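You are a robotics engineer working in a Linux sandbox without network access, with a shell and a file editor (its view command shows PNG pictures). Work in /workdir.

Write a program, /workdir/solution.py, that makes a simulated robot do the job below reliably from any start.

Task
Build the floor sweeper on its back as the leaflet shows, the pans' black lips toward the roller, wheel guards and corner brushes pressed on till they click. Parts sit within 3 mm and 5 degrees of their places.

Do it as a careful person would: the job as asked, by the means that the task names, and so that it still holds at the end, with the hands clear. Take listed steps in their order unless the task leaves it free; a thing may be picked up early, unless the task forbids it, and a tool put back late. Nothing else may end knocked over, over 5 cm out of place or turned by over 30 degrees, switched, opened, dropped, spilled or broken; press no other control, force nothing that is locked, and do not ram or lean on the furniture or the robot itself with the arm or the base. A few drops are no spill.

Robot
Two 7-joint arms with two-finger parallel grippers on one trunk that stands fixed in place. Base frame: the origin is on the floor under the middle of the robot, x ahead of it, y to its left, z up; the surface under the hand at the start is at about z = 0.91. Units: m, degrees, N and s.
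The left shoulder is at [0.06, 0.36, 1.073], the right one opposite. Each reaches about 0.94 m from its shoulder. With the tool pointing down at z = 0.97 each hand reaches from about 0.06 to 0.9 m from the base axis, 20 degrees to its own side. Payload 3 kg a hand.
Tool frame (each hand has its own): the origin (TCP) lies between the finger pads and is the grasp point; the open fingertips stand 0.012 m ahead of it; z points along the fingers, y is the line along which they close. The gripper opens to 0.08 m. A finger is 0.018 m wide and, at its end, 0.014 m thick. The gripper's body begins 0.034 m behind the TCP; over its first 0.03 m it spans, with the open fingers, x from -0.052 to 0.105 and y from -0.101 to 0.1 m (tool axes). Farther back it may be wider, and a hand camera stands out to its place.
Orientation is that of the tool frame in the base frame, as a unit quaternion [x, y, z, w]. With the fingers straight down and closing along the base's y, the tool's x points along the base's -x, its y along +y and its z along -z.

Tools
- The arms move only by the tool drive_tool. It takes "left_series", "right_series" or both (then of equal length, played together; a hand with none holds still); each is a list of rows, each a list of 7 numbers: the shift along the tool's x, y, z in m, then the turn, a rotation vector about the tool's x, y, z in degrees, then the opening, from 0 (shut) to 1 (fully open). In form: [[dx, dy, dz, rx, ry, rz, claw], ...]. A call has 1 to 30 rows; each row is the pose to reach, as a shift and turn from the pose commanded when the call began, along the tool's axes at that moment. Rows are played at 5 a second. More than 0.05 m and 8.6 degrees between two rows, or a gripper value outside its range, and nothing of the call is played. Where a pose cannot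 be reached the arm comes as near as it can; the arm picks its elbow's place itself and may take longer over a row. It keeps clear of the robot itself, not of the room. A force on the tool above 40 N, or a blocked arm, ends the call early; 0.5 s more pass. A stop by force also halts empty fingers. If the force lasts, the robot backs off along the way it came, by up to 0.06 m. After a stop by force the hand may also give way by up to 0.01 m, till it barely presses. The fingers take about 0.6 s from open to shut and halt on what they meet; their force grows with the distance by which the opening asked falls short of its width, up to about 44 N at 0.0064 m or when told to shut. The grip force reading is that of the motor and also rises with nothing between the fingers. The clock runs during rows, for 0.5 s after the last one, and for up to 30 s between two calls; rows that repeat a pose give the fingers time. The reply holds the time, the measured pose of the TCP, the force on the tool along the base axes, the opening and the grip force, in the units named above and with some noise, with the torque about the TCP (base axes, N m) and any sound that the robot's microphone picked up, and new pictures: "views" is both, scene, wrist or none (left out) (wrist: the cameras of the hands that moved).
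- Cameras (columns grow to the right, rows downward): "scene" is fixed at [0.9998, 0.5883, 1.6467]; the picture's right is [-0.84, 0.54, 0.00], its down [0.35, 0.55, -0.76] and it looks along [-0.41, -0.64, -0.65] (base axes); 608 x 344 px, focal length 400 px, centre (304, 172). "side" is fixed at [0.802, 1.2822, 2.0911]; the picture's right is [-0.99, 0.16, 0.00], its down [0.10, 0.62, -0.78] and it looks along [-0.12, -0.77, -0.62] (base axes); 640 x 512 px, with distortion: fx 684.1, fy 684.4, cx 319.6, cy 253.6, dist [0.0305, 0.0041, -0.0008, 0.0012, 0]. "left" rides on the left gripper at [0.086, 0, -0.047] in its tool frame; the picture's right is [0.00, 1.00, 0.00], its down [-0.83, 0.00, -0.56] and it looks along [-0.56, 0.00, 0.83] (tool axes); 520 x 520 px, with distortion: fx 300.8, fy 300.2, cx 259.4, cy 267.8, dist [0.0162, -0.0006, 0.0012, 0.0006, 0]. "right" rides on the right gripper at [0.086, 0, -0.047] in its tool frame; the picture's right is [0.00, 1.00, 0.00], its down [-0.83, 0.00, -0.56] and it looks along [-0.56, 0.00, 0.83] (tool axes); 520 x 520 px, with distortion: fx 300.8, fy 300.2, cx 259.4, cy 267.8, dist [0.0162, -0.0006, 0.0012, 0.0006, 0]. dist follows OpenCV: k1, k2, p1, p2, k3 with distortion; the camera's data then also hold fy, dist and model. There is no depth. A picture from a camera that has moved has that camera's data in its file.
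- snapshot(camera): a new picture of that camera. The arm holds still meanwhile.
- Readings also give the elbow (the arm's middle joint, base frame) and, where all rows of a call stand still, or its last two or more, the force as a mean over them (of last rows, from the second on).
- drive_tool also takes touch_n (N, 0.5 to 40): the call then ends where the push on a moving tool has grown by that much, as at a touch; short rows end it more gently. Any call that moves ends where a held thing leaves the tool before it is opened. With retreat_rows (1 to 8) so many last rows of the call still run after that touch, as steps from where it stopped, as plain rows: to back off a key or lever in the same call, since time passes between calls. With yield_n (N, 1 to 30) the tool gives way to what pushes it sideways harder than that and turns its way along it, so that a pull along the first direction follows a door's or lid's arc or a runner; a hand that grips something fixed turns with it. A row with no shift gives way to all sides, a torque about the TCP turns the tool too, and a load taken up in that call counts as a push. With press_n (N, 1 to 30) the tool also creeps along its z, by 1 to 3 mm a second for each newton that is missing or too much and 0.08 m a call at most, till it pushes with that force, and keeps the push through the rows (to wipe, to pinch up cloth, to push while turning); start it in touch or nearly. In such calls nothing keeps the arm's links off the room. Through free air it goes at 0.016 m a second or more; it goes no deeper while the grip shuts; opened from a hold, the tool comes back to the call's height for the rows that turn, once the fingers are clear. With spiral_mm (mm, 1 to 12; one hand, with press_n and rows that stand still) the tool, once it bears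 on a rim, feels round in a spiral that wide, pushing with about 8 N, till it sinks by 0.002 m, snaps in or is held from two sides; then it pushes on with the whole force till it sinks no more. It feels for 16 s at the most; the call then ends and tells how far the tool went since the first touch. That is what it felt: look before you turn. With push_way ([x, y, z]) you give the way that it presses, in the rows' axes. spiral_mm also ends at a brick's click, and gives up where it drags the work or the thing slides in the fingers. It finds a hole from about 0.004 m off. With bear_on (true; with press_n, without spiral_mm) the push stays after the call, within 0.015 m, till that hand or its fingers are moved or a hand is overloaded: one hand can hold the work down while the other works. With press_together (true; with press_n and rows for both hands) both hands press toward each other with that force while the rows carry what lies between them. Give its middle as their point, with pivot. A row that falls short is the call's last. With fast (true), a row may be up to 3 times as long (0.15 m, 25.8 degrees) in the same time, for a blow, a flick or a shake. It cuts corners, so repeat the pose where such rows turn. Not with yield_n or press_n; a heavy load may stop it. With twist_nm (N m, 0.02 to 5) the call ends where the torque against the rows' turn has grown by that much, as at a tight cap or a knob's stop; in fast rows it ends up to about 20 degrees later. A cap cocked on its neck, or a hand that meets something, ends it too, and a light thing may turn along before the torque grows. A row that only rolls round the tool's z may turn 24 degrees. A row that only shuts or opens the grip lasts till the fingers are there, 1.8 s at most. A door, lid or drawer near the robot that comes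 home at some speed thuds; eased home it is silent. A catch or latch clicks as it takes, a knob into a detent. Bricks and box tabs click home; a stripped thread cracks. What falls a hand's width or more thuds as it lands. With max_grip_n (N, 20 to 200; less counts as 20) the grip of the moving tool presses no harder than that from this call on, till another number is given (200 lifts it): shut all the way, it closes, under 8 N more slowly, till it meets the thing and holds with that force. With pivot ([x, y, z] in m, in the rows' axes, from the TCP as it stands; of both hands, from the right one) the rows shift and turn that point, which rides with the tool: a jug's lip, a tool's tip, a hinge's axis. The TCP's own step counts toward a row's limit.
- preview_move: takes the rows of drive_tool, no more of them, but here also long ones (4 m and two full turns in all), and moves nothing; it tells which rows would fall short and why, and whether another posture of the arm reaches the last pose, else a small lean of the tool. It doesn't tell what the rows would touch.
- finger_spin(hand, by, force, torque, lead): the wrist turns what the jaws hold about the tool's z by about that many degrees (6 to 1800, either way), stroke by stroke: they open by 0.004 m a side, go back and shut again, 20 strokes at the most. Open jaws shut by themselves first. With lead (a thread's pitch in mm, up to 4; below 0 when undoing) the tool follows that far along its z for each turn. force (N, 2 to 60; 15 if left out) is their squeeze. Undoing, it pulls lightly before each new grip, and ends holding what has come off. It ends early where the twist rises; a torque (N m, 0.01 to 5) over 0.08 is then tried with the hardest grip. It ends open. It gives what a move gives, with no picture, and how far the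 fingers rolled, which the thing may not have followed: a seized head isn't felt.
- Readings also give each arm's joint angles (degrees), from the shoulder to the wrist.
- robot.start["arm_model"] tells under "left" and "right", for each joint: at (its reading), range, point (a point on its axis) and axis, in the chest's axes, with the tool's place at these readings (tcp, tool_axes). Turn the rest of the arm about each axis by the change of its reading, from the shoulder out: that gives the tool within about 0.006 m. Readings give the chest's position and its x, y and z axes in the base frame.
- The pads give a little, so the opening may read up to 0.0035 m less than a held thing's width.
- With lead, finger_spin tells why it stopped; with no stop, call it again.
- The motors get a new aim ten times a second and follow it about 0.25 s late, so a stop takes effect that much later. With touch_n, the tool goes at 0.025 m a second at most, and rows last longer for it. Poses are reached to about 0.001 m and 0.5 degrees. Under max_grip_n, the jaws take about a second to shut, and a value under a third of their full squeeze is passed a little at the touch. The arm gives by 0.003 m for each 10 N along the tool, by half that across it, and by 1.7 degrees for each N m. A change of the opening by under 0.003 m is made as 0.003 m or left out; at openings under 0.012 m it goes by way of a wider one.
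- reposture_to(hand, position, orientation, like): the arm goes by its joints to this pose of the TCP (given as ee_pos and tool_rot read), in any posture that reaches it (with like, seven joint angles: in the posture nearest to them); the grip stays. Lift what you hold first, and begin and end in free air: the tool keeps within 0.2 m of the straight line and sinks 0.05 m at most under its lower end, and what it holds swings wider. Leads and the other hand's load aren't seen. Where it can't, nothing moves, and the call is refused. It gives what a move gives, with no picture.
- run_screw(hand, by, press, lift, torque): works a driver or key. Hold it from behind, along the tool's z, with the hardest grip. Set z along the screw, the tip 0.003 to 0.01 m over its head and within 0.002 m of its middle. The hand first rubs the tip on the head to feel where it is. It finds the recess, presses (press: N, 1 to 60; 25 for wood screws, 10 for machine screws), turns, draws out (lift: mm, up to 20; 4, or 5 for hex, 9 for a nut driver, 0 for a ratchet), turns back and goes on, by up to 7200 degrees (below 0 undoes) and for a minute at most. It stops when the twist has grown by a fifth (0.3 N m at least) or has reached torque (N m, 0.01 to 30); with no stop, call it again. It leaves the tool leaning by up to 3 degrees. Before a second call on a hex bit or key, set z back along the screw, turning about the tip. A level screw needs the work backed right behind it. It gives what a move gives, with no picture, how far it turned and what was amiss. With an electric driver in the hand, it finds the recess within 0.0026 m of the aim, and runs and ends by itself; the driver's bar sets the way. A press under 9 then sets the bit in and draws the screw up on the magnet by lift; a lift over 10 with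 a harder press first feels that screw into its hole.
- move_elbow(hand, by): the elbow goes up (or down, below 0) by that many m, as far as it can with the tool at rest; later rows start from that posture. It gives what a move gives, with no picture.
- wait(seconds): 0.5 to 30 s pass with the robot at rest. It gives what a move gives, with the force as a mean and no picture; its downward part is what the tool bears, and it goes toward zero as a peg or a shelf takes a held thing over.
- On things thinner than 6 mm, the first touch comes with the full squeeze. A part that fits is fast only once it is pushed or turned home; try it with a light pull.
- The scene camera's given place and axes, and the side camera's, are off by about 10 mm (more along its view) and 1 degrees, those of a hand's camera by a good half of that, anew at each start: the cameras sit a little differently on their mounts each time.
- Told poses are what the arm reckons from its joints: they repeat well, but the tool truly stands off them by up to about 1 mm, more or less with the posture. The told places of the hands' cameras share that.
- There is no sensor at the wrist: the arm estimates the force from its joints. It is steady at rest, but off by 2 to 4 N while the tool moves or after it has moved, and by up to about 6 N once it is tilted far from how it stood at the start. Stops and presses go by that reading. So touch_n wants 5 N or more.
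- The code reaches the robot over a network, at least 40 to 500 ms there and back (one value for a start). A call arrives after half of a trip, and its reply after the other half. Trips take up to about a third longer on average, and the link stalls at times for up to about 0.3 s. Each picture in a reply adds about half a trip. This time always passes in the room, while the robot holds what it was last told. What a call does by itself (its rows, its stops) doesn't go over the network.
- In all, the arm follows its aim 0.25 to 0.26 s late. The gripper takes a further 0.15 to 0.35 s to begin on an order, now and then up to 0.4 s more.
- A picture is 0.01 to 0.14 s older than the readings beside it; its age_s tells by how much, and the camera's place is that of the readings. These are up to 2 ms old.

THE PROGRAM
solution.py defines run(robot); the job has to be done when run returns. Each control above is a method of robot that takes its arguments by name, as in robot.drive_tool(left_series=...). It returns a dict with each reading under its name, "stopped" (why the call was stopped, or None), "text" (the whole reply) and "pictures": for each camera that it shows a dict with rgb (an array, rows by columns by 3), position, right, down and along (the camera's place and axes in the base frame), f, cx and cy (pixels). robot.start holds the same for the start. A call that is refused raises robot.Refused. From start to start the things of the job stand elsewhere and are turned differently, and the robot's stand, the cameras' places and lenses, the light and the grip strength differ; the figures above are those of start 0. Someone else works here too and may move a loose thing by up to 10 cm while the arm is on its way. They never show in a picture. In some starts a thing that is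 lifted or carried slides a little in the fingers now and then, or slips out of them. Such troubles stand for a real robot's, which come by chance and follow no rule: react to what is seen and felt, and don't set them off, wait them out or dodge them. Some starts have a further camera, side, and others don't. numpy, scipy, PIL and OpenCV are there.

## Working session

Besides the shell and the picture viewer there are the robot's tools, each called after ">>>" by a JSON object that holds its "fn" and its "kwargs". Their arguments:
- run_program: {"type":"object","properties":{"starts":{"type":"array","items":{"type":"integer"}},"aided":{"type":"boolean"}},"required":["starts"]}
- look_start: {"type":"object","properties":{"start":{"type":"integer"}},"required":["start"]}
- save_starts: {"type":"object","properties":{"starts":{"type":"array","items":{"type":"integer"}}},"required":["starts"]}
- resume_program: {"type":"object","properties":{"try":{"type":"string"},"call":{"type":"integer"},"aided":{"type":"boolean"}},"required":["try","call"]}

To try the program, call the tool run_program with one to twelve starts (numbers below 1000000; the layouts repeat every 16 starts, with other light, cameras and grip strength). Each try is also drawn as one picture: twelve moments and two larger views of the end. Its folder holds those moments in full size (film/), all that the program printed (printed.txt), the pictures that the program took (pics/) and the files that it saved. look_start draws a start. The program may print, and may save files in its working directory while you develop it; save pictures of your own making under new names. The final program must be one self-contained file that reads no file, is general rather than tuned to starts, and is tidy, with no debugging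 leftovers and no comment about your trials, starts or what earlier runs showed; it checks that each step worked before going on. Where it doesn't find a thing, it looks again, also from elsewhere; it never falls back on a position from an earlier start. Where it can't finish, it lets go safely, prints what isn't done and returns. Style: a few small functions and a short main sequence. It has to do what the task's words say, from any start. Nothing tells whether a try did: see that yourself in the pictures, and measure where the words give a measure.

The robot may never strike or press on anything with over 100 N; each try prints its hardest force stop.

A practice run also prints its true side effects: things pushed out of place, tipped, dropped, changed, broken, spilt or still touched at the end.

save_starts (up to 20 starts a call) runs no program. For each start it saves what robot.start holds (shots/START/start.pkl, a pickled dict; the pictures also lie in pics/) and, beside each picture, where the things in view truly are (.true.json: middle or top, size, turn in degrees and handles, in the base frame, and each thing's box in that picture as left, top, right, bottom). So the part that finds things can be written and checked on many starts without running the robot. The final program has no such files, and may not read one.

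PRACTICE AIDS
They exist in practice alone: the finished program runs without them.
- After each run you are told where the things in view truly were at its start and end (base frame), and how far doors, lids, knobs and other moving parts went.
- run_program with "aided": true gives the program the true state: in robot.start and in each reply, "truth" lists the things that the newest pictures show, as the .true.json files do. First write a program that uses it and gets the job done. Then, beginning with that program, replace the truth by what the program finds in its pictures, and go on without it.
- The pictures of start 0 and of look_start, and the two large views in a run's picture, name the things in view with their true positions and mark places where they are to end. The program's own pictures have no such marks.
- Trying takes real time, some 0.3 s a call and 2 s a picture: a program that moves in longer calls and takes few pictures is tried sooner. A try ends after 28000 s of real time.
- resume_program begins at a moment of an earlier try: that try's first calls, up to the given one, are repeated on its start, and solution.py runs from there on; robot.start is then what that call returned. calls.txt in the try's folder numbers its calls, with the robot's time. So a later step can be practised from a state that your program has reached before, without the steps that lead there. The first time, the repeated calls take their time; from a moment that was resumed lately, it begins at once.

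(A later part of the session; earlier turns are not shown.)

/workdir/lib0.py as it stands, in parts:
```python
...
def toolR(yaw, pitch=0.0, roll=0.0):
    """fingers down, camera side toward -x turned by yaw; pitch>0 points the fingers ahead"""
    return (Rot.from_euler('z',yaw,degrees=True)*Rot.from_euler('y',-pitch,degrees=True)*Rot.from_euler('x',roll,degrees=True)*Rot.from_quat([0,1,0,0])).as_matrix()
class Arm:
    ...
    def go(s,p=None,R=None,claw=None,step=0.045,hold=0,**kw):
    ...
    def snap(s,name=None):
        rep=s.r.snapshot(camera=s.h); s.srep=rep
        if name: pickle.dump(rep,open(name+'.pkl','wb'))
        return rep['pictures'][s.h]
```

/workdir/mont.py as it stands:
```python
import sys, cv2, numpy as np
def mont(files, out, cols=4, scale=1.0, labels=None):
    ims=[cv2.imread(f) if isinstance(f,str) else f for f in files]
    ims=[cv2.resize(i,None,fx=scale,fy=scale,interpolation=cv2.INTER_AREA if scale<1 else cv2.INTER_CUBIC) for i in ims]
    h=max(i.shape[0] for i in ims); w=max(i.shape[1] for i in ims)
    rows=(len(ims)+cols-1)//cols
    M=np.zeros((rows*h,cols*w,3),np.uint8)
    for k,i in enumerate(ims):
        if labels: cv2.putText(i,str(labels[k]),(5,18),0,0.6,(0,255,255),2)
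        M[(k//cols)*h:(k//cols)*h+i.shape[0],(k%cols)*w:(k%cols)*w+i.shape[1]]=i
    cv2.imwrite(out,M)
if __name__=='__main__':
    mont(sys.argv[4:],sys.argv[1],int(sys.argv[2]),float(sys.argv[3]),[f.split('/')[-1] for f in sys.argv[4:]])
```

View /workdir/v/a.png

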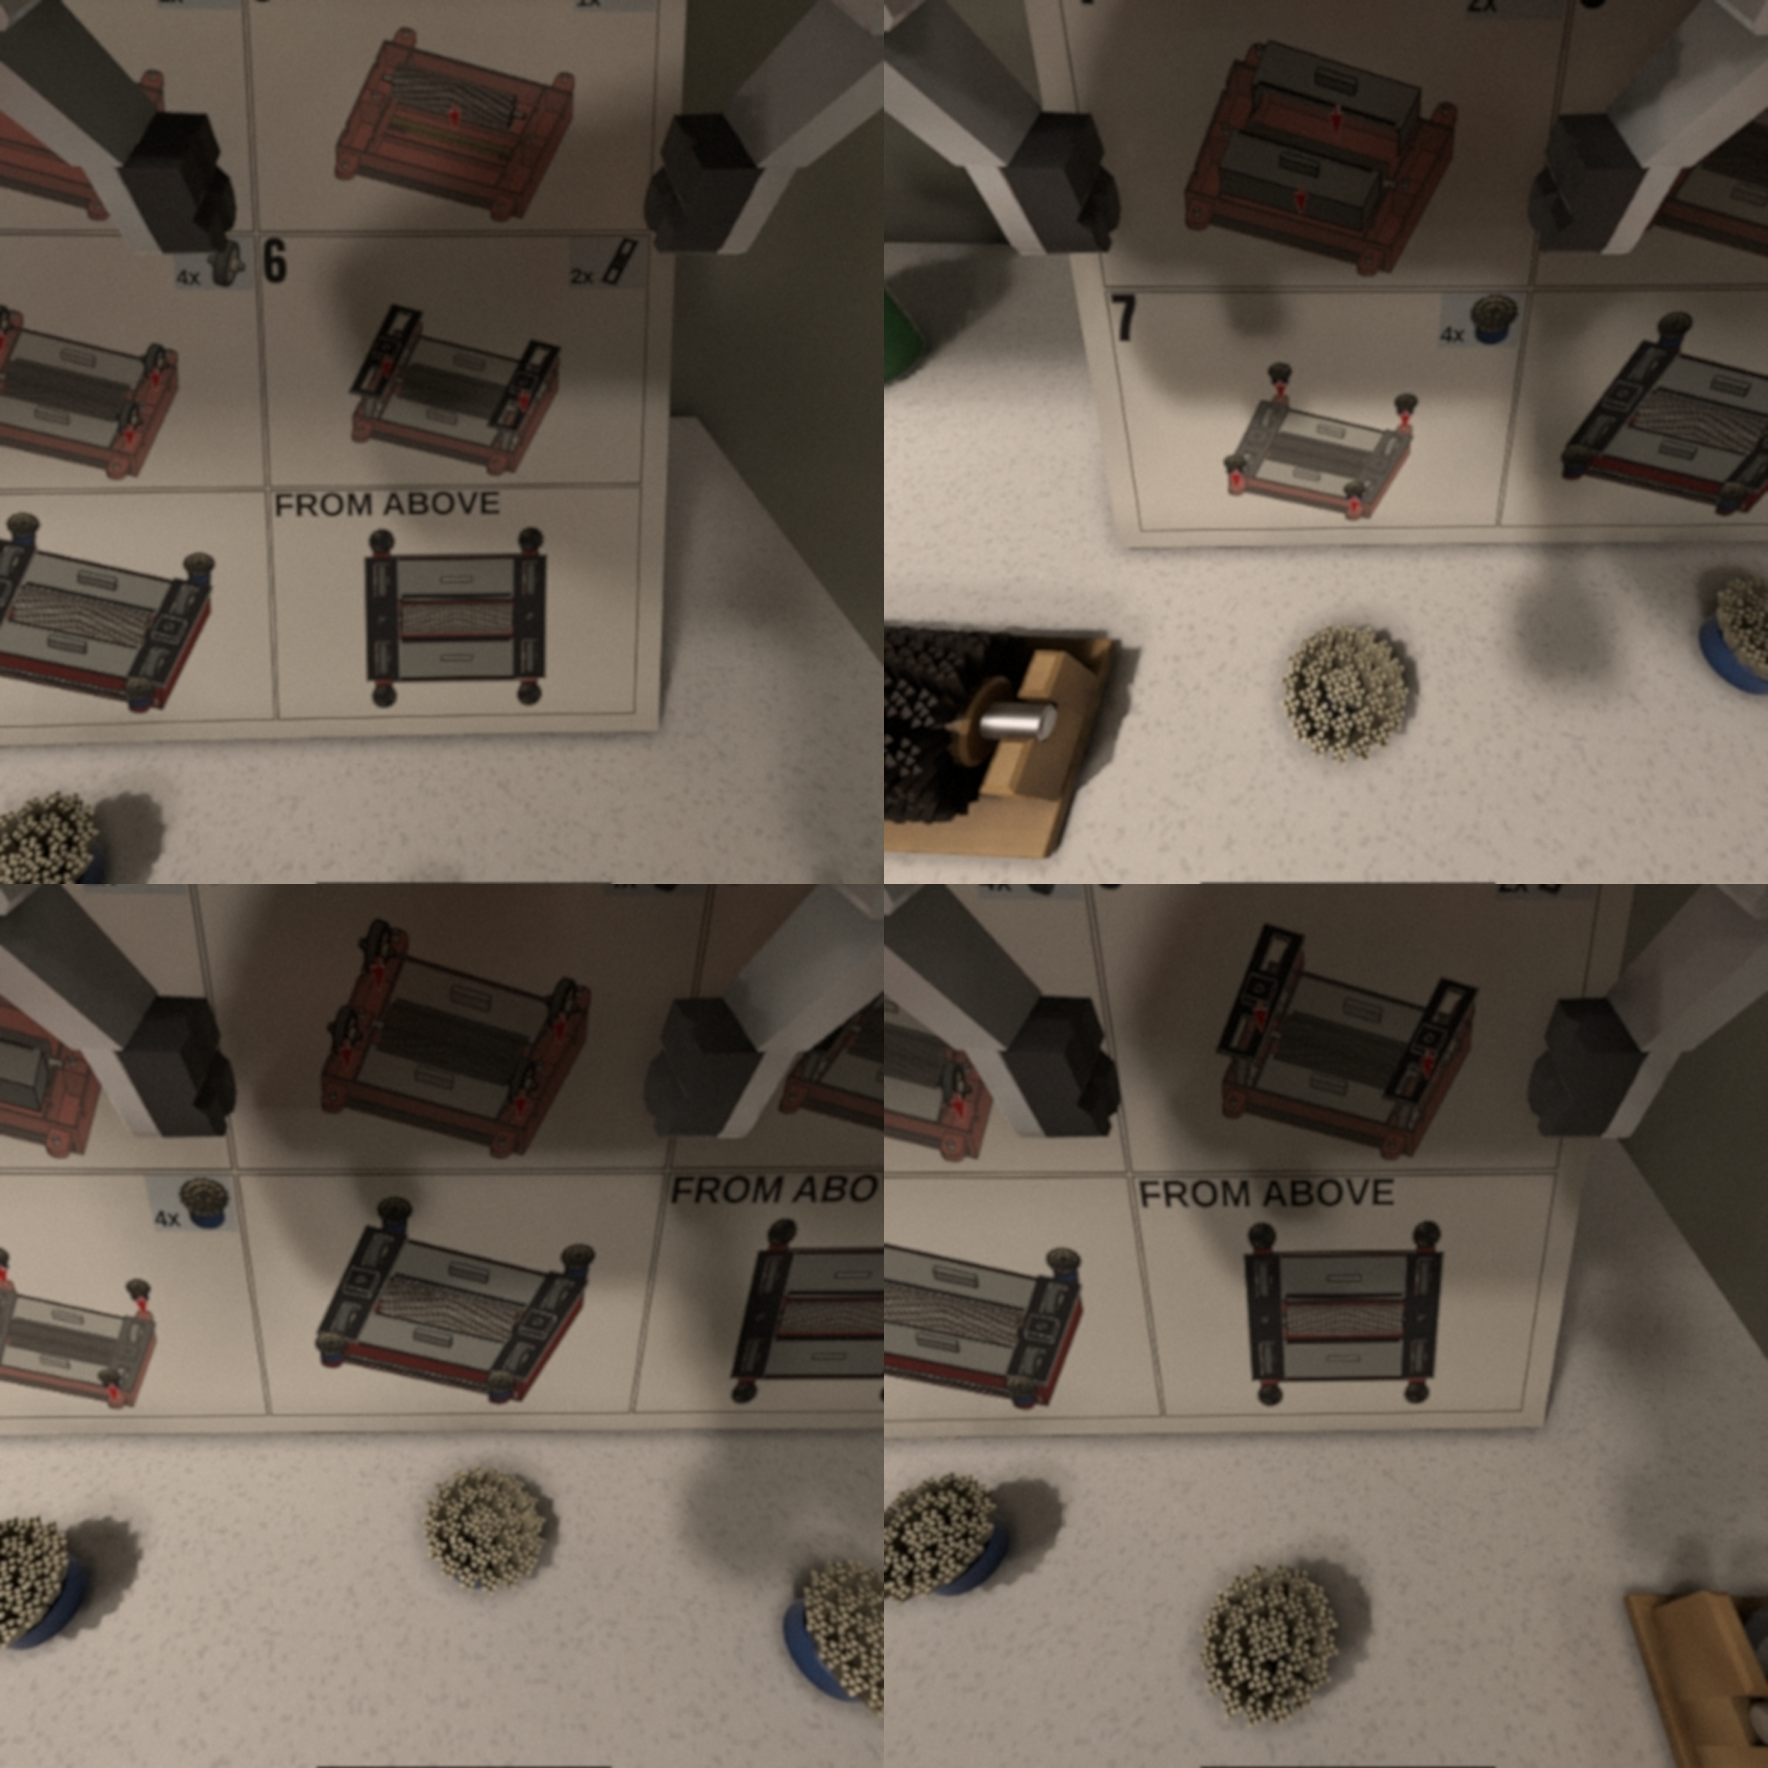

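View /workdir/v/b.png

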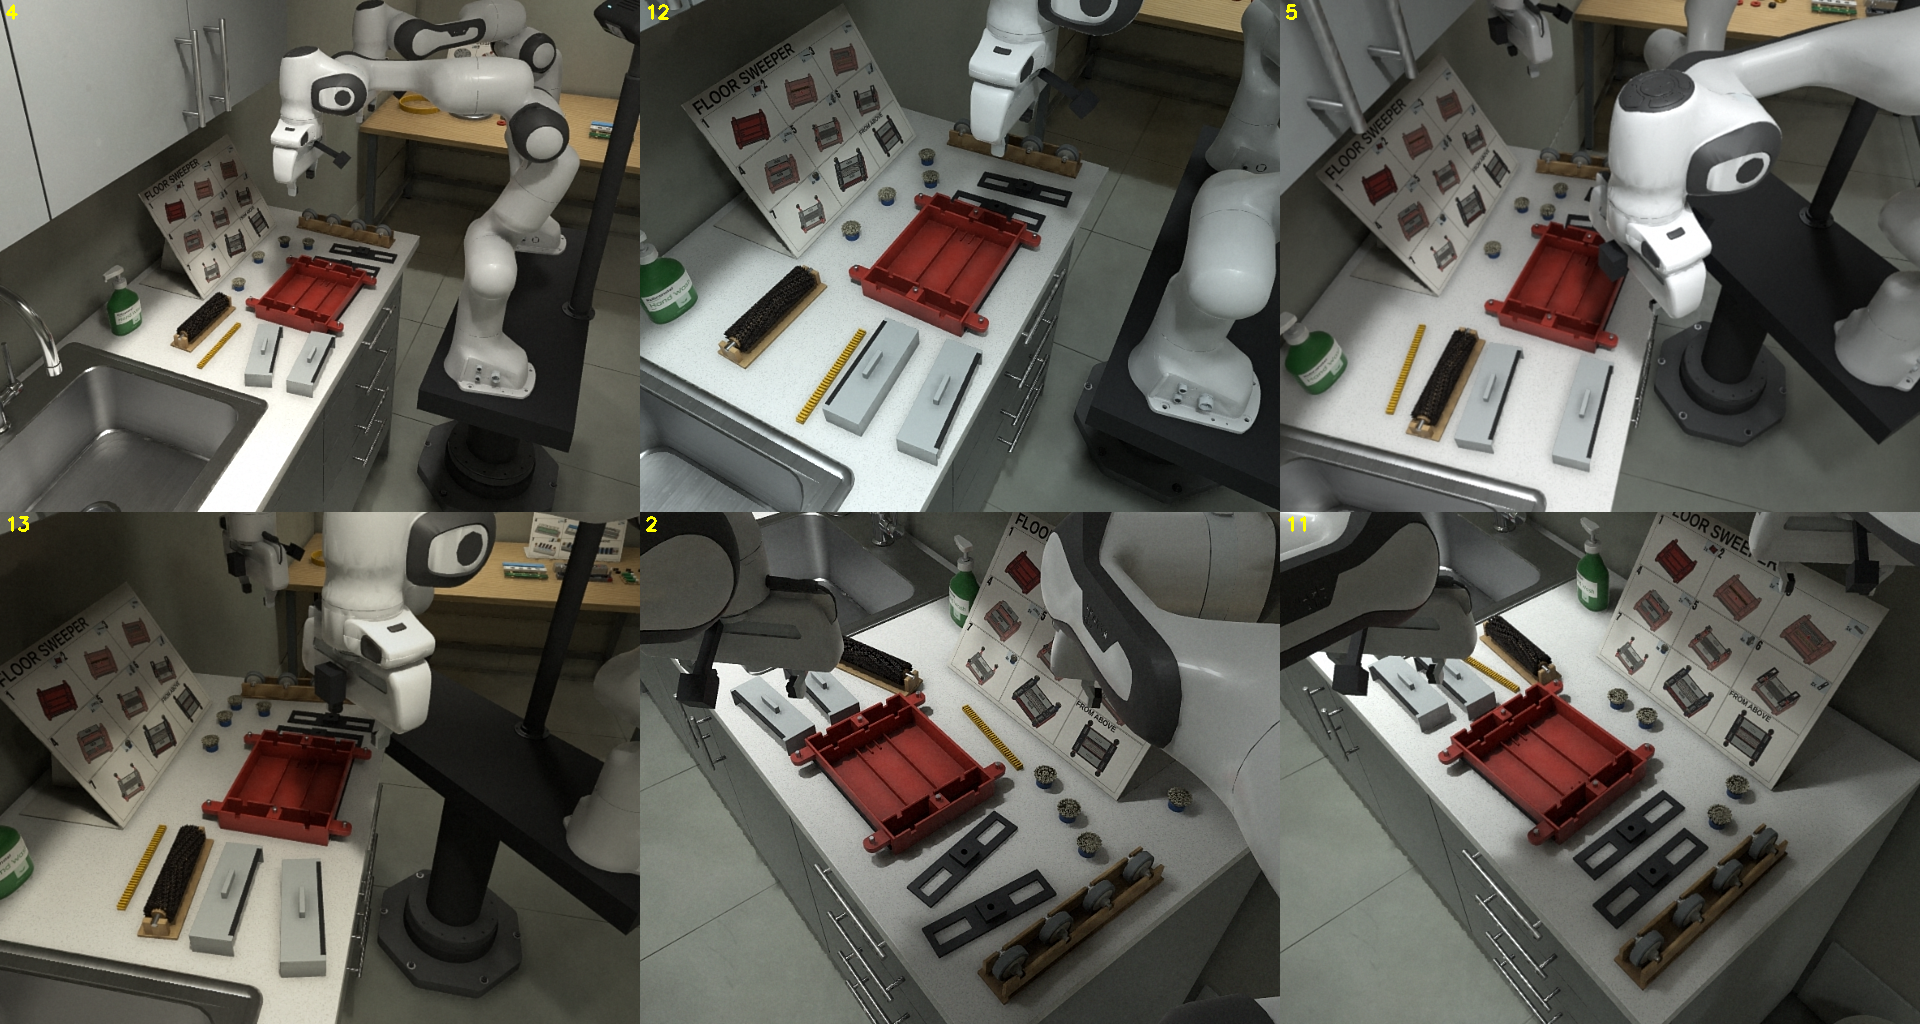

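```bash
cd /workdir; python3 - <<'E'
import cv2,numpy as np
for i in range(16):
    o=[]
    for c in ('left','right'):
        im=cv2.imread(f'shots/{i}/pics/000_{c}.png',0).astype(np.float32)
        a=cv2.GaussianBlur(im,(0,0),0.7); b=cv2.GaussianBlur(im,(0,0),2.0)
        g=lambda x: np.percentile(np.hypot(cv2.Sobel(x,5,1,0),cv2.Sobel(x,5,0,1)),99.7)
        n=np.median(np.abs(im-cv2.medianBlur(im,3)))
        o.append(f'{c} sharp {g(a)/g(b):.2f} noise {np.abs(im-cv2.medianBlur(im,3)).mean():.2f} mean {im.mean():.0f}')
    print(i,o)
E
cat lib0.py > solution.py; cat >> solution.py <<'E'
def run(robot):
    T=robot.start['truth']
    if isinstance(T,dict): T=T['things']
    get=lambda n:[t for t in T if n in t['name']]
    L=Arm(robot,'left')
    h=get('housing')[0]; c=np.array(h['centre']); y0=h['yaw']+90
    Rh=Rot.from_euler('z',h['yaw'],degrees=True).as_matrix()
    P=lambda u,v,z: np.array([c[0],c[1],0.91])+Rh@np.array([u,v,z])
    k=0
    def look(t,d,yaw,pitch):
        nonlocal k
        L.look(t,d,y0+yaw,pitch,'v%02d'%k); k+=1
    L.go(P(0,-0.05,0.25),toolR(y0,0))
    for u in (0.1,-0.15):
        L.go(P(u,0.0,0.30),toolR(y0,70)); L.snap('v%02d'%k); k+=1
    L.go(P(0,-0.05,0.25),toolR(y0,0))
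    look(P(0,0,0.03),0.24,0,-20)
    look(P(0,0,0.03),0.24,90,-25)
    look(P(0,0,0.03),0.24,-90,-25)
    for u,v,yaw in ((0.09,-0.07,-90),(0.09,0,-90),(0.09,0.07,-90),(0.09,0.07,0),(0.09,-0.06,0),(0,-0.04,0),(-0.09,-0.06,0),(-0.09,0.07,0),(-0.09,0.07,90),(-0.09,0,90),(-0.09,-0.07,90)):
        look(P(u,v,0.04),0.14,yaw,0)
    for n in ('pan','comb','roller'):
        t=get(n)[0]
        look(t['centre'],0.16,0,-10); look(t['centre'],0.16,60,0)
    L.go(P(0,-0.05,0.18),toolR(y0,0))
    for n in ('guard','sweeper wheel'):
        t=get(n)[1]
        look(t['centre'],0.15,0,-10); look(t['centre'],0.14,-80,0)
    t=get('corner')[2]
    look(t['centre'],0.14,0,15)
E
```

```text
0 ['left sharp 1.75 noise 1.33 mean 112', 'right sharp 1.86 noise 1.46 mean 87']
1 ['left sharp 1.86 noise 1.70 mean 90', 'right sharp 1.70 noise 0.70 mean 79']
2 ['left sharp 1.68 noise 0.99 mean 114', 'right sharp 1.93 noise 1.77 mean 91']
3 ['left sharp 1.57 noise 0.89 mean 88', 'right sharp 1.78 noise 1.38 mean 79']
4 ['left sharp 1.60 noise 0.66 mean 101', 'right sharp 1.65 noise 1.06 mean 87']
5 ['left sharp 1.75 noise 1.46 mean 98', 'right sharp 1.51 noise 0.63 mean 64']
6 ['left sharp 1.93 noise 1.31 mean 88', 'right sharp 1.68 noise 1.27 mean 71']
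7 ['left sharp 1.58 noise 0.89 mean 101', 'right sharp 1.54 noise 0.66 mean 75']
8 ['left sharp 1.73 noise 0.84 mean 100', 'right sharp 1.59 noise 1.15 mean 85']
9 ['left sharp 1.77 noise 1.58 mean 78', 'right sharp 1.77 noise 0.93 mean 64']
10 ['left sharp 1.75 noise 0.79 mean 85', 'right sharp 1.57 noise 0.86 mean 77']
11 ['left sharp 1.67 noise 0.63 mean 89', 'right sharp 1.81 noise 1.46 mean 78']
12 ['left sharp 1.66 noise 0.68 mean 96', 'right sharp 1.79 noise 0.79 mean 87']
13 ['left sharp 1.57 noise 0.82 mean 91', 'right sharp 1.81 noise 1.58 mean 95']
14 ['left sharp 1.83 noise 1.07 mean 94', 'right sharp 1.88 noise 1.67 mean 64']
15 ['left sharp 1.88 noise 1.22 mean 88', 'right sharp 1.88 noise 1.51 mean 65']
```

```bash
cd /workdir; sed -i "s/    L=Arm(robot,'left')/    L=Arm(robot,'left'); Ra=Arm(robot,'right'); Ra.go([0.28,-0.55,1.15],toolR(-40))/" solution.py
```

```text
(no output)
```

>>> {"fn": "run_program", "kwargs": {"starts": [14], "aided": true}}

```text
start 14: the program ran to its end; ended at 68 s after 58 calls; force stops 0; side effects: none; picture: runs/005_start14/film.png
truly, at the start (base frame, m): red sweeper housing middle [0.634, 0.023, 0.934], turned -134.0 degrees; yellow comb middle [0.855, 0.147, 0.914], turned -132.0 degrees; brush roller middle [0.913, 0.101, 0.94], turned -130.0 degrees; grey dust pan middle [0.739, 0.255, 0.934], turned -134.0 degrees; grey dust pan middle [0.798, 0.195, 0.934], turned -128.0 degrees; sweeper wheel middle [0.302, -0.164, 0.942], turned -131.0 degrees; sweeper wheel middle [0.36, -0.214, 0.942], turned -131.0 degrees; sweeper wheel middle [0.418, -0.263, 0.942], turned -131.0 degrees; sweeper wheel middle [0.475, -0.313, 0.942], turned -131.0 degrees; black wheel guard middle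 [0.461, -0.064, 0.917], turned -135.0 degrees; black wheel guard middle [0.414, -0.13, 0.917], turned -128.0 degrees; corner brush middle [0.773, -0.09, 0.922], turned -63.0 degrees; corner brush middle [0.549, -0.242, 0.922], turned 63.0 degrees; corner brush middle [0.687, -0.167, 0.922], turned -54.0 degrees; corner brush middle [0.581, -0.182, 0.922], turned 64.0 degrees; wheel rack middle [0.389, -0.239, 0.928], turned -131.0 degrees
truly, at the end (base frame, m): red sweeper housing middle [0.634, 0.023, 0.934], turned -134.0 degrees; yellow comb middle [0.855, 0.147, 0.914], turned -132.0 degrees; brush roller middle [0.913, 0.101, 0.94], turned -130.0 degrees; grey dust pan middle [0.739, 0.255, 0.934], turned -134.0 degrees; grey dust pan middle [0.798, 0.195, 0.934], turned -128.0 degrees; sweeper wheel middle [0.302, -0.164, 0.942], turned -131.0 degrees; sweeper wheel middle [0.36, -0.214, 0.942], turned -131.0 degrees; sweeper wheel middle [0.418, -0.263, 0.942], turned -131.0 degrees; sweeper wheel middle [0.475, -0.313, 0.942], turned -131.0 degrees; black wheel guard middle [0.461, -0.064, 0.917], turned -135.0 degrees; black wheel guard middle [0.414, -0.13, 0.917], turned -128.0 degrees; corner brush middle [0.773, -0.09, 0.922], turned -63.0 degrees; corner brush middle [0.549, -0.242, 0.922], turned 63.0 degrees; corner brush middle [0.687, -0.167, 0.922], turned -54.0 degrees; corner brush middle [0.581, -0.182, 0.922], turned 64.0 degrees; sweeper leaflet middle [0.848, -0.218, 1.043], turned -135.0 degrees
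truly, parts that move: top sink unit drawer slides from 0 (shut) to 475 (open) mm: 0 at the start, 0 to 0 on the way, 0 at the end
  go left err 0.0214 None
  go left err 0.1446 None
  go left err 0.1265 None
  go left err 0.1445 None
  go left err 0.0722 None
  go left err 0.0557 None
  go left err 0.1429 None
  go left err 0.1293 None
```

```bash
cd /workdir; cat > tl.py <<'E'
import pickle,glob,json,cv2,numpy as np
from mont import mont
def loadv(run,k):
    r=pickle.load(open(f'{run}/v{k:02d}.pkl','rb')); return list(r['pictures'].values())[0]
def bgr(p,g=0.75): return (255*(p['rgb'][...,::-1]/255.)**g).astype(np.uint8).copy()
E
python3 - <<'E'
from tl import *
R='runs/005_start14'
mont([bgr(loadv(R,k)) for k in range(0,12)],'v/a.png',4,0.95,list(range(12)))
mont([bgr(loadv(R,k)) for k in range(12,27)],'v/b.png',4,0.95,list(range(12,27)))
E
```

```text
(no output)
```

View /workdir/v/a.png

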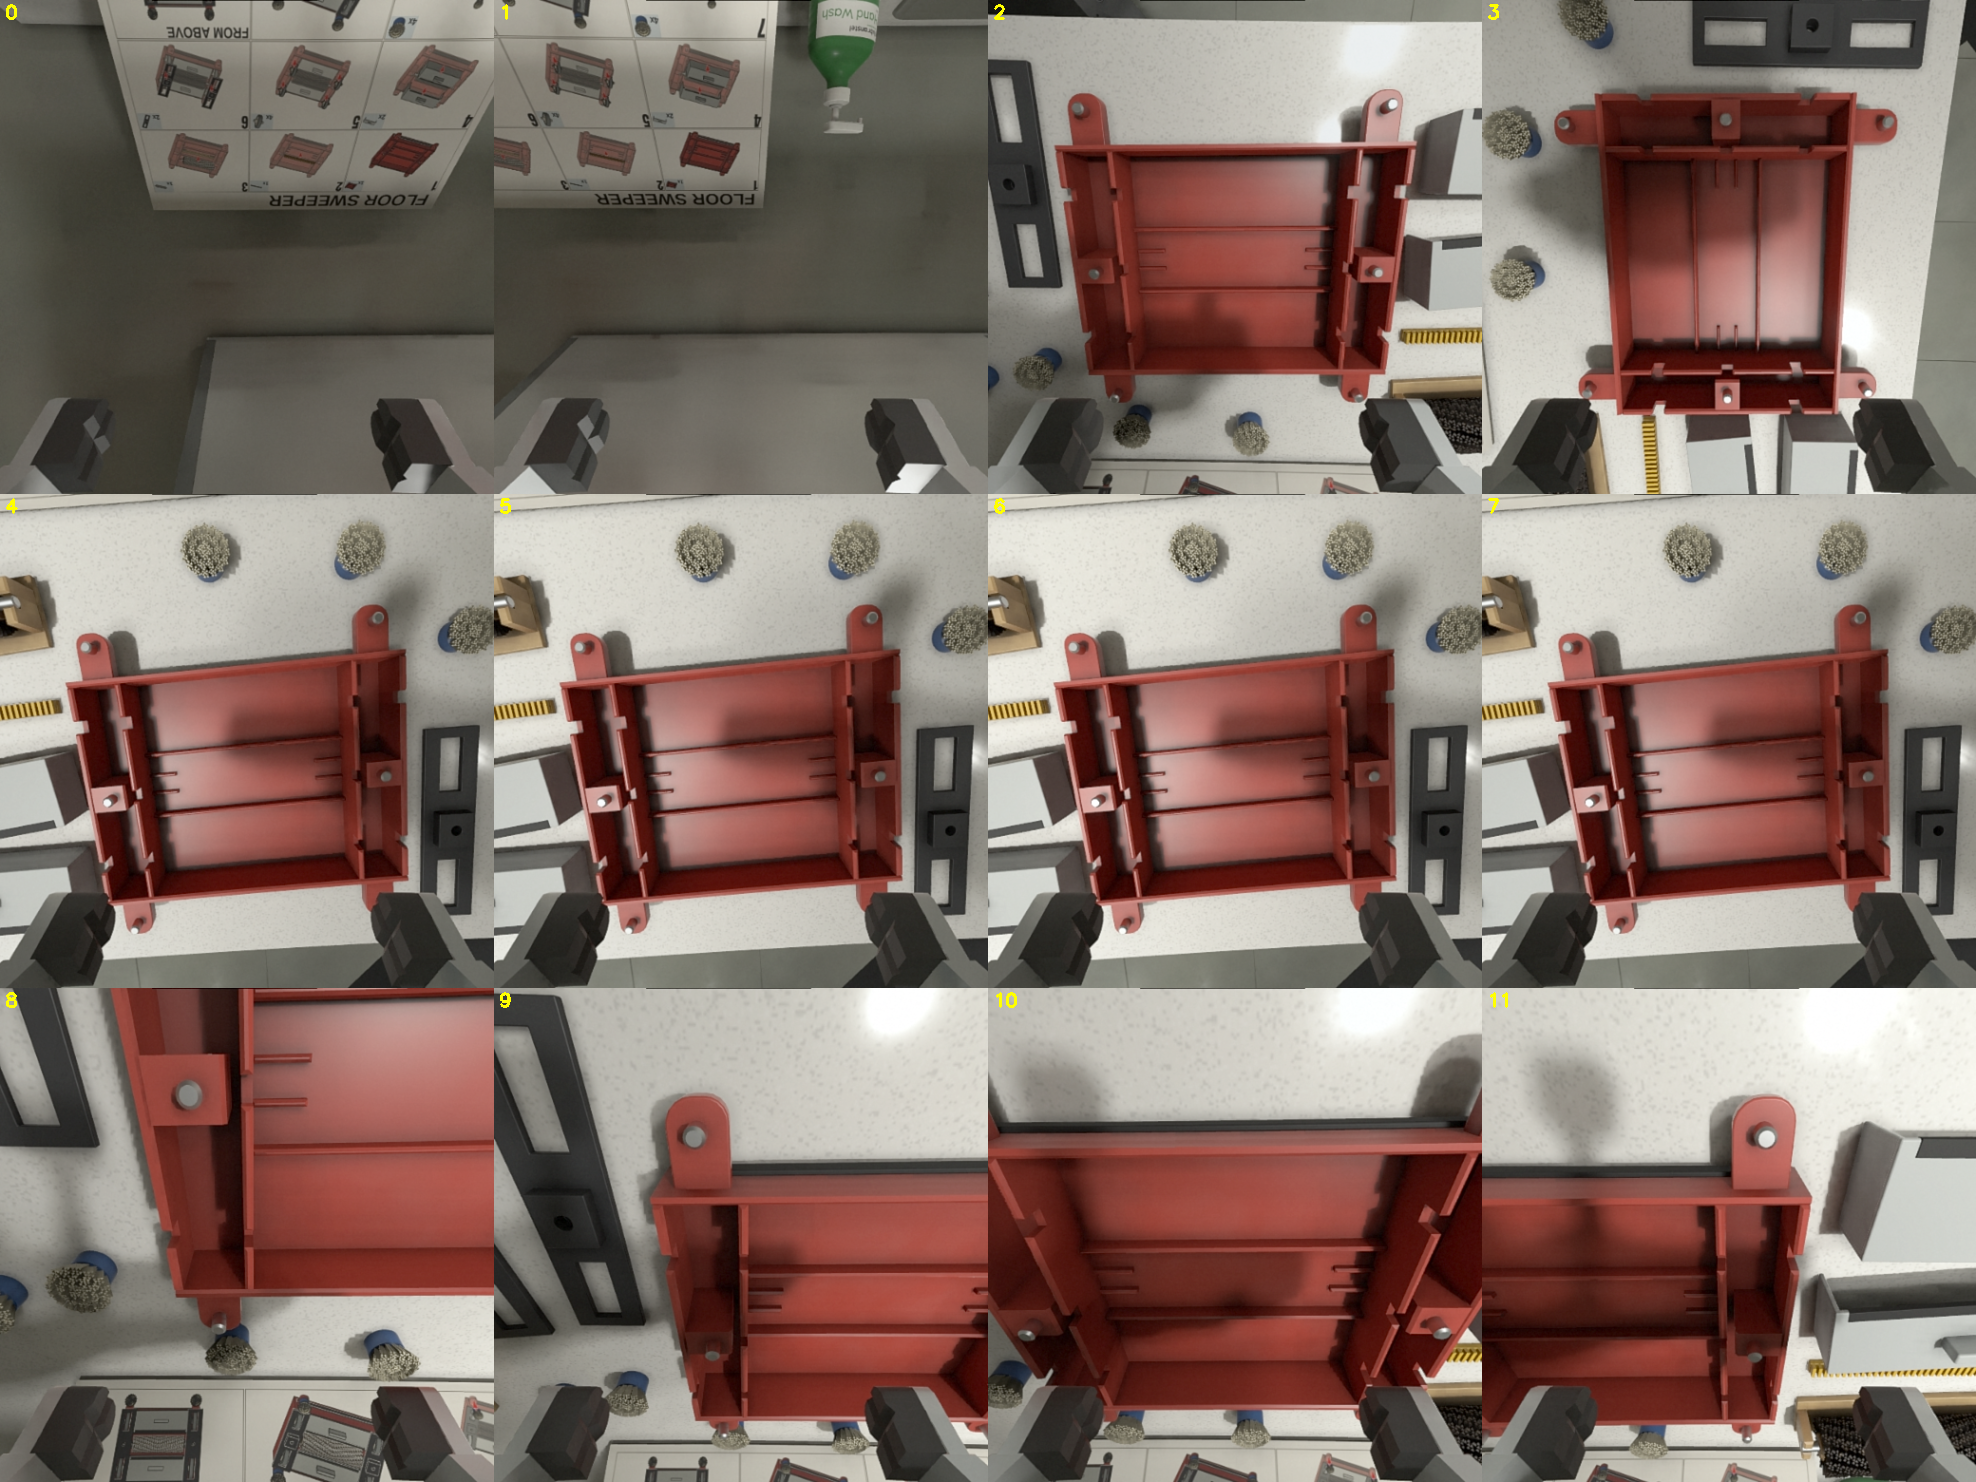

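View /workdir/v/b.png

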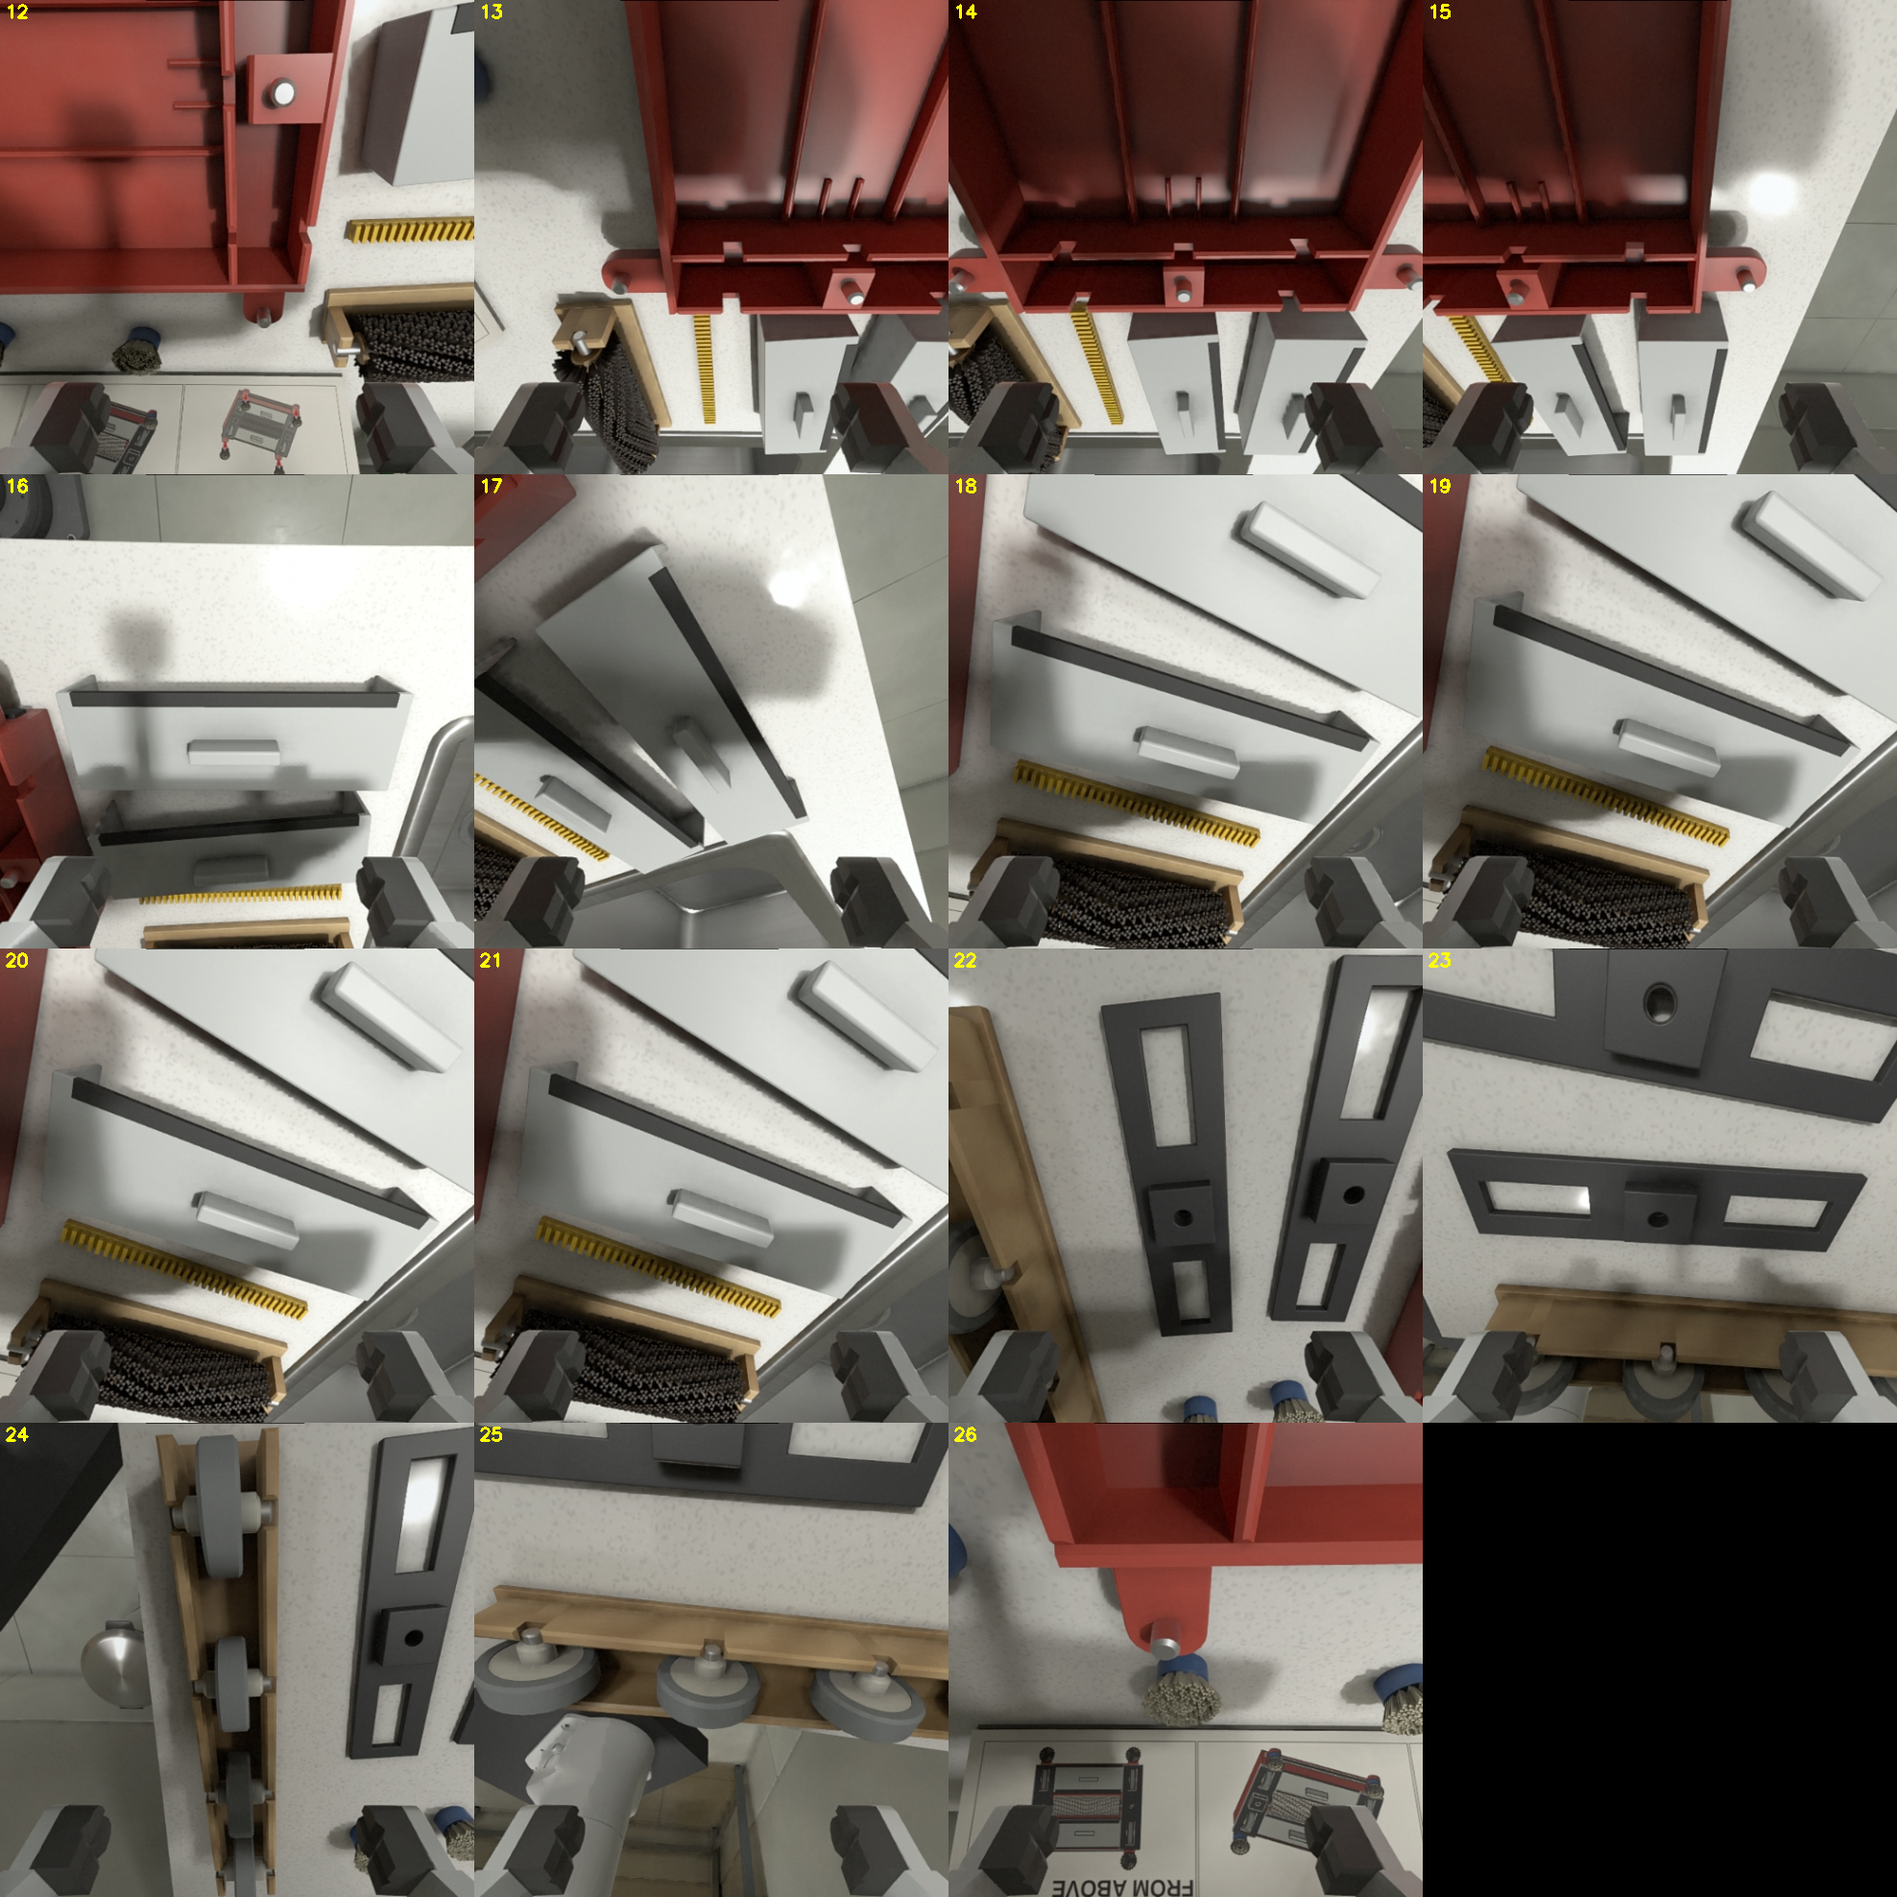

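```bash
cd /workdir; cat >> tl.py <<'E'
from scipy.spatial.transform import Rotation as Rot
from scipy.optimize import least_squares
def KD(p): return np.array([[p['f'],0,p['cx']],[0,p.get('fy',p['f']),p['cy']],[0,0,1.]]), np.array(p.get('dist',np.zeros(5)),float)
def campose(p,d=np.zeros(6)):
    R=np.array([p['right'],p['down'],p['along']]).T; u,_,vt=np.linalg.svd(R); R=u@vt
    return R@Rot.from_rotvec(d[3:6]).as_matrix(), np.array(p['position'])+R@d[:3]
def rays(p,px):
    K,D=KD(p); n=cv2.undistortPoints(np.array(px,float).reshape(-1,1,2),K,D).reshape(-1,2)
    return np.c_[n,np.ones(len(n))]
def proj(p,X,d):
    R,t=campose(p,d); K,D=KD(p)
    return cv2.projectPoints((np.array(X,float).reshape(-1,3)-t)@R,np.zeros(3),np.zeros(3),K,D)[0].reshape(-1,2)
def onz(p,px,z,d):
    R,t=campose(p,d); r=rays(p,px)@R.T
    return t+r*((z-t[2])/r[:,2:3])
def tri(obs,d):
    A=np.zeros((3,3)); b=np.zeros(3)
    for p,px in obs:
        R,t=campose(p,d); r=R@rays(p,[px])[0]; r/=np.linalg.norm(r); M=np.eye(3)-np.outer(r,r); A+=M; b+=M@t
    X=np.linalg.solve(A,b)
    return X,[float(np.linalg.norm(proj(p,X,d)[0]-px).round(1)) for p,px in obs]
def siftcal(V):
    s=cv2.SIFT_create(contrastThreshold=0.01); F=[]
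    for p in V:
        g=cv2.cvtColor(p['rgb'],cv2.COLOR_RGB2GRAY); m=np.zeros_like(g); m[8:400]=255
        F.append(s.detectAndCompute(g,m))
    bf=cv2.BFMatcher(); M=[]
    def epi(i,j,a,b,d):
        Ri,ti=campose(V[i],d); Rj,tj=campose(V[j],d); A=a@Ri.T; B=b@Rj.T; t=tj-ti
        n1=np.cross(t,A); n2=np.cross(t,B)
        return 300*np.sum(n1*B,1)/np.sqrt(np.sum((n1@Rj)[:,:2]**2,1)+np.sum((n2@Ri)[:,:2]**2,1))
    for i in range(len(V)):
        for j in range(i):
            if np.linalg.norm(np.array(V[i]['position'])-V[j]['position'])<0.02: continue
            m=[x for x,y in bf.knnMatch(F[i][1],F[j][1],k=2) if x.distance<0.7*y.distance]
            if len(m)<8: continue
            a=rays(V[i],[F[i][0][x.queryIdx].pt for x in m]); b=rays(V[j],[F[j][0][x.trainIdx].pt for x in m])
            k=abs(epi(i,j,a,b,np.zeros(6)))<25
            if k.sum()>=8: M.append((i,j,a[k],b[k]))
    d=np.zeros(6)
    for sc in (4,1,0.4):
        r=least_squares(lambda d:np.concatenate([epi(*m,d) for m in M]),d,loss='cauchy',f_scale=sc,x_scale=0.01); d=r.x
    print('pairs',len(M),'n',len(r.fun),'median',np.median(abs(r.fun)),'d mm',(d[:3]*1000).round(2),'deg',np.degrees(d[3:]).round(2))
    return d,M
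E
python3 - <<'E'
from tl import *
R='runs/005_start14'
V=[loadv(R,k) for k in range(27) if k not in (5,6,7,19,21)]
d,M=siftcal(V); np.save('d005.npy',d)
print([(m[0],m[1],len(m[2])) for m in M])
siftcal(V[::2]); siftcal(V[1::2])
E
```

```text
pairs 34 n 732 median 0.43902650082920874 d mm [ 1.46 -7.97  9.28] deg [ 0.51 -0.13  0.06]
[(1, 0, 85), (3, 2, 35), (4, 2, 20), (4, 3, 49), (6, 2, 32), (6, 5, 12), (7, 2, 19), (7, 6, 31), (8, 2, 20), (8, 6, 11), (8, 7, 29), (9, 2, 14), (9, 8, 8), (10, 4, 17), (10, 7, 8), (11, 2, 9), (11, 3, 12), (11, 4, 10), (11, 10, 27), (12, 2, 8), (12, 3, 13), (12, 7, 15), (12, 8, 17), (12, 10, 10), (12, 11, 22), (13, 4, 11), (13, 8, 8), (13, 12, 9), (14, 13, 31), (17, 4, 10), (18, 17, 33), (19, 17, 38), (20, 17, 16), (20, 19, 43)]
pairs 8 n 135 median 0.6543120277828905 d mm [  1.25 -10.24  10.38] deg [ 0.09 -0.12  0.04]
pairs 2 n 50 median 0.21607916913875763 d mm [1071263.73 -932928.85  456282.73] deg [-21.51   0.39   0.77]
```

```bash
cd /workdir; python3 - <<'E'
from tl import *
R='runs/005_start14'
ims=[]
for k in (9,8,14,26):
    im=cv2.resize(bgr(loadv(R,k),0.6)[:430],None,fx=1.9,fy=1.9,interpolation=cv2.INTER_CUBIC)
    for x in range(0,520,50):
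        cv2.putText(im,str(x),(int((x+.5)*1.9),12),0,0.4,(255,0,0),1); cv2.putText(im,str(x),(0,int((x+.5)*1.9)),0,0.4,(255,0,0),1)
        for y in range(0,430,50): cv2.circle(im,(int((x+.5)*1.9),int((y+.5)*1.9)),1,(255,0,0),-1)
    ims.append(im)
mont(ims,'v/a.png',2,1)
E
```

```text
(no output)
```

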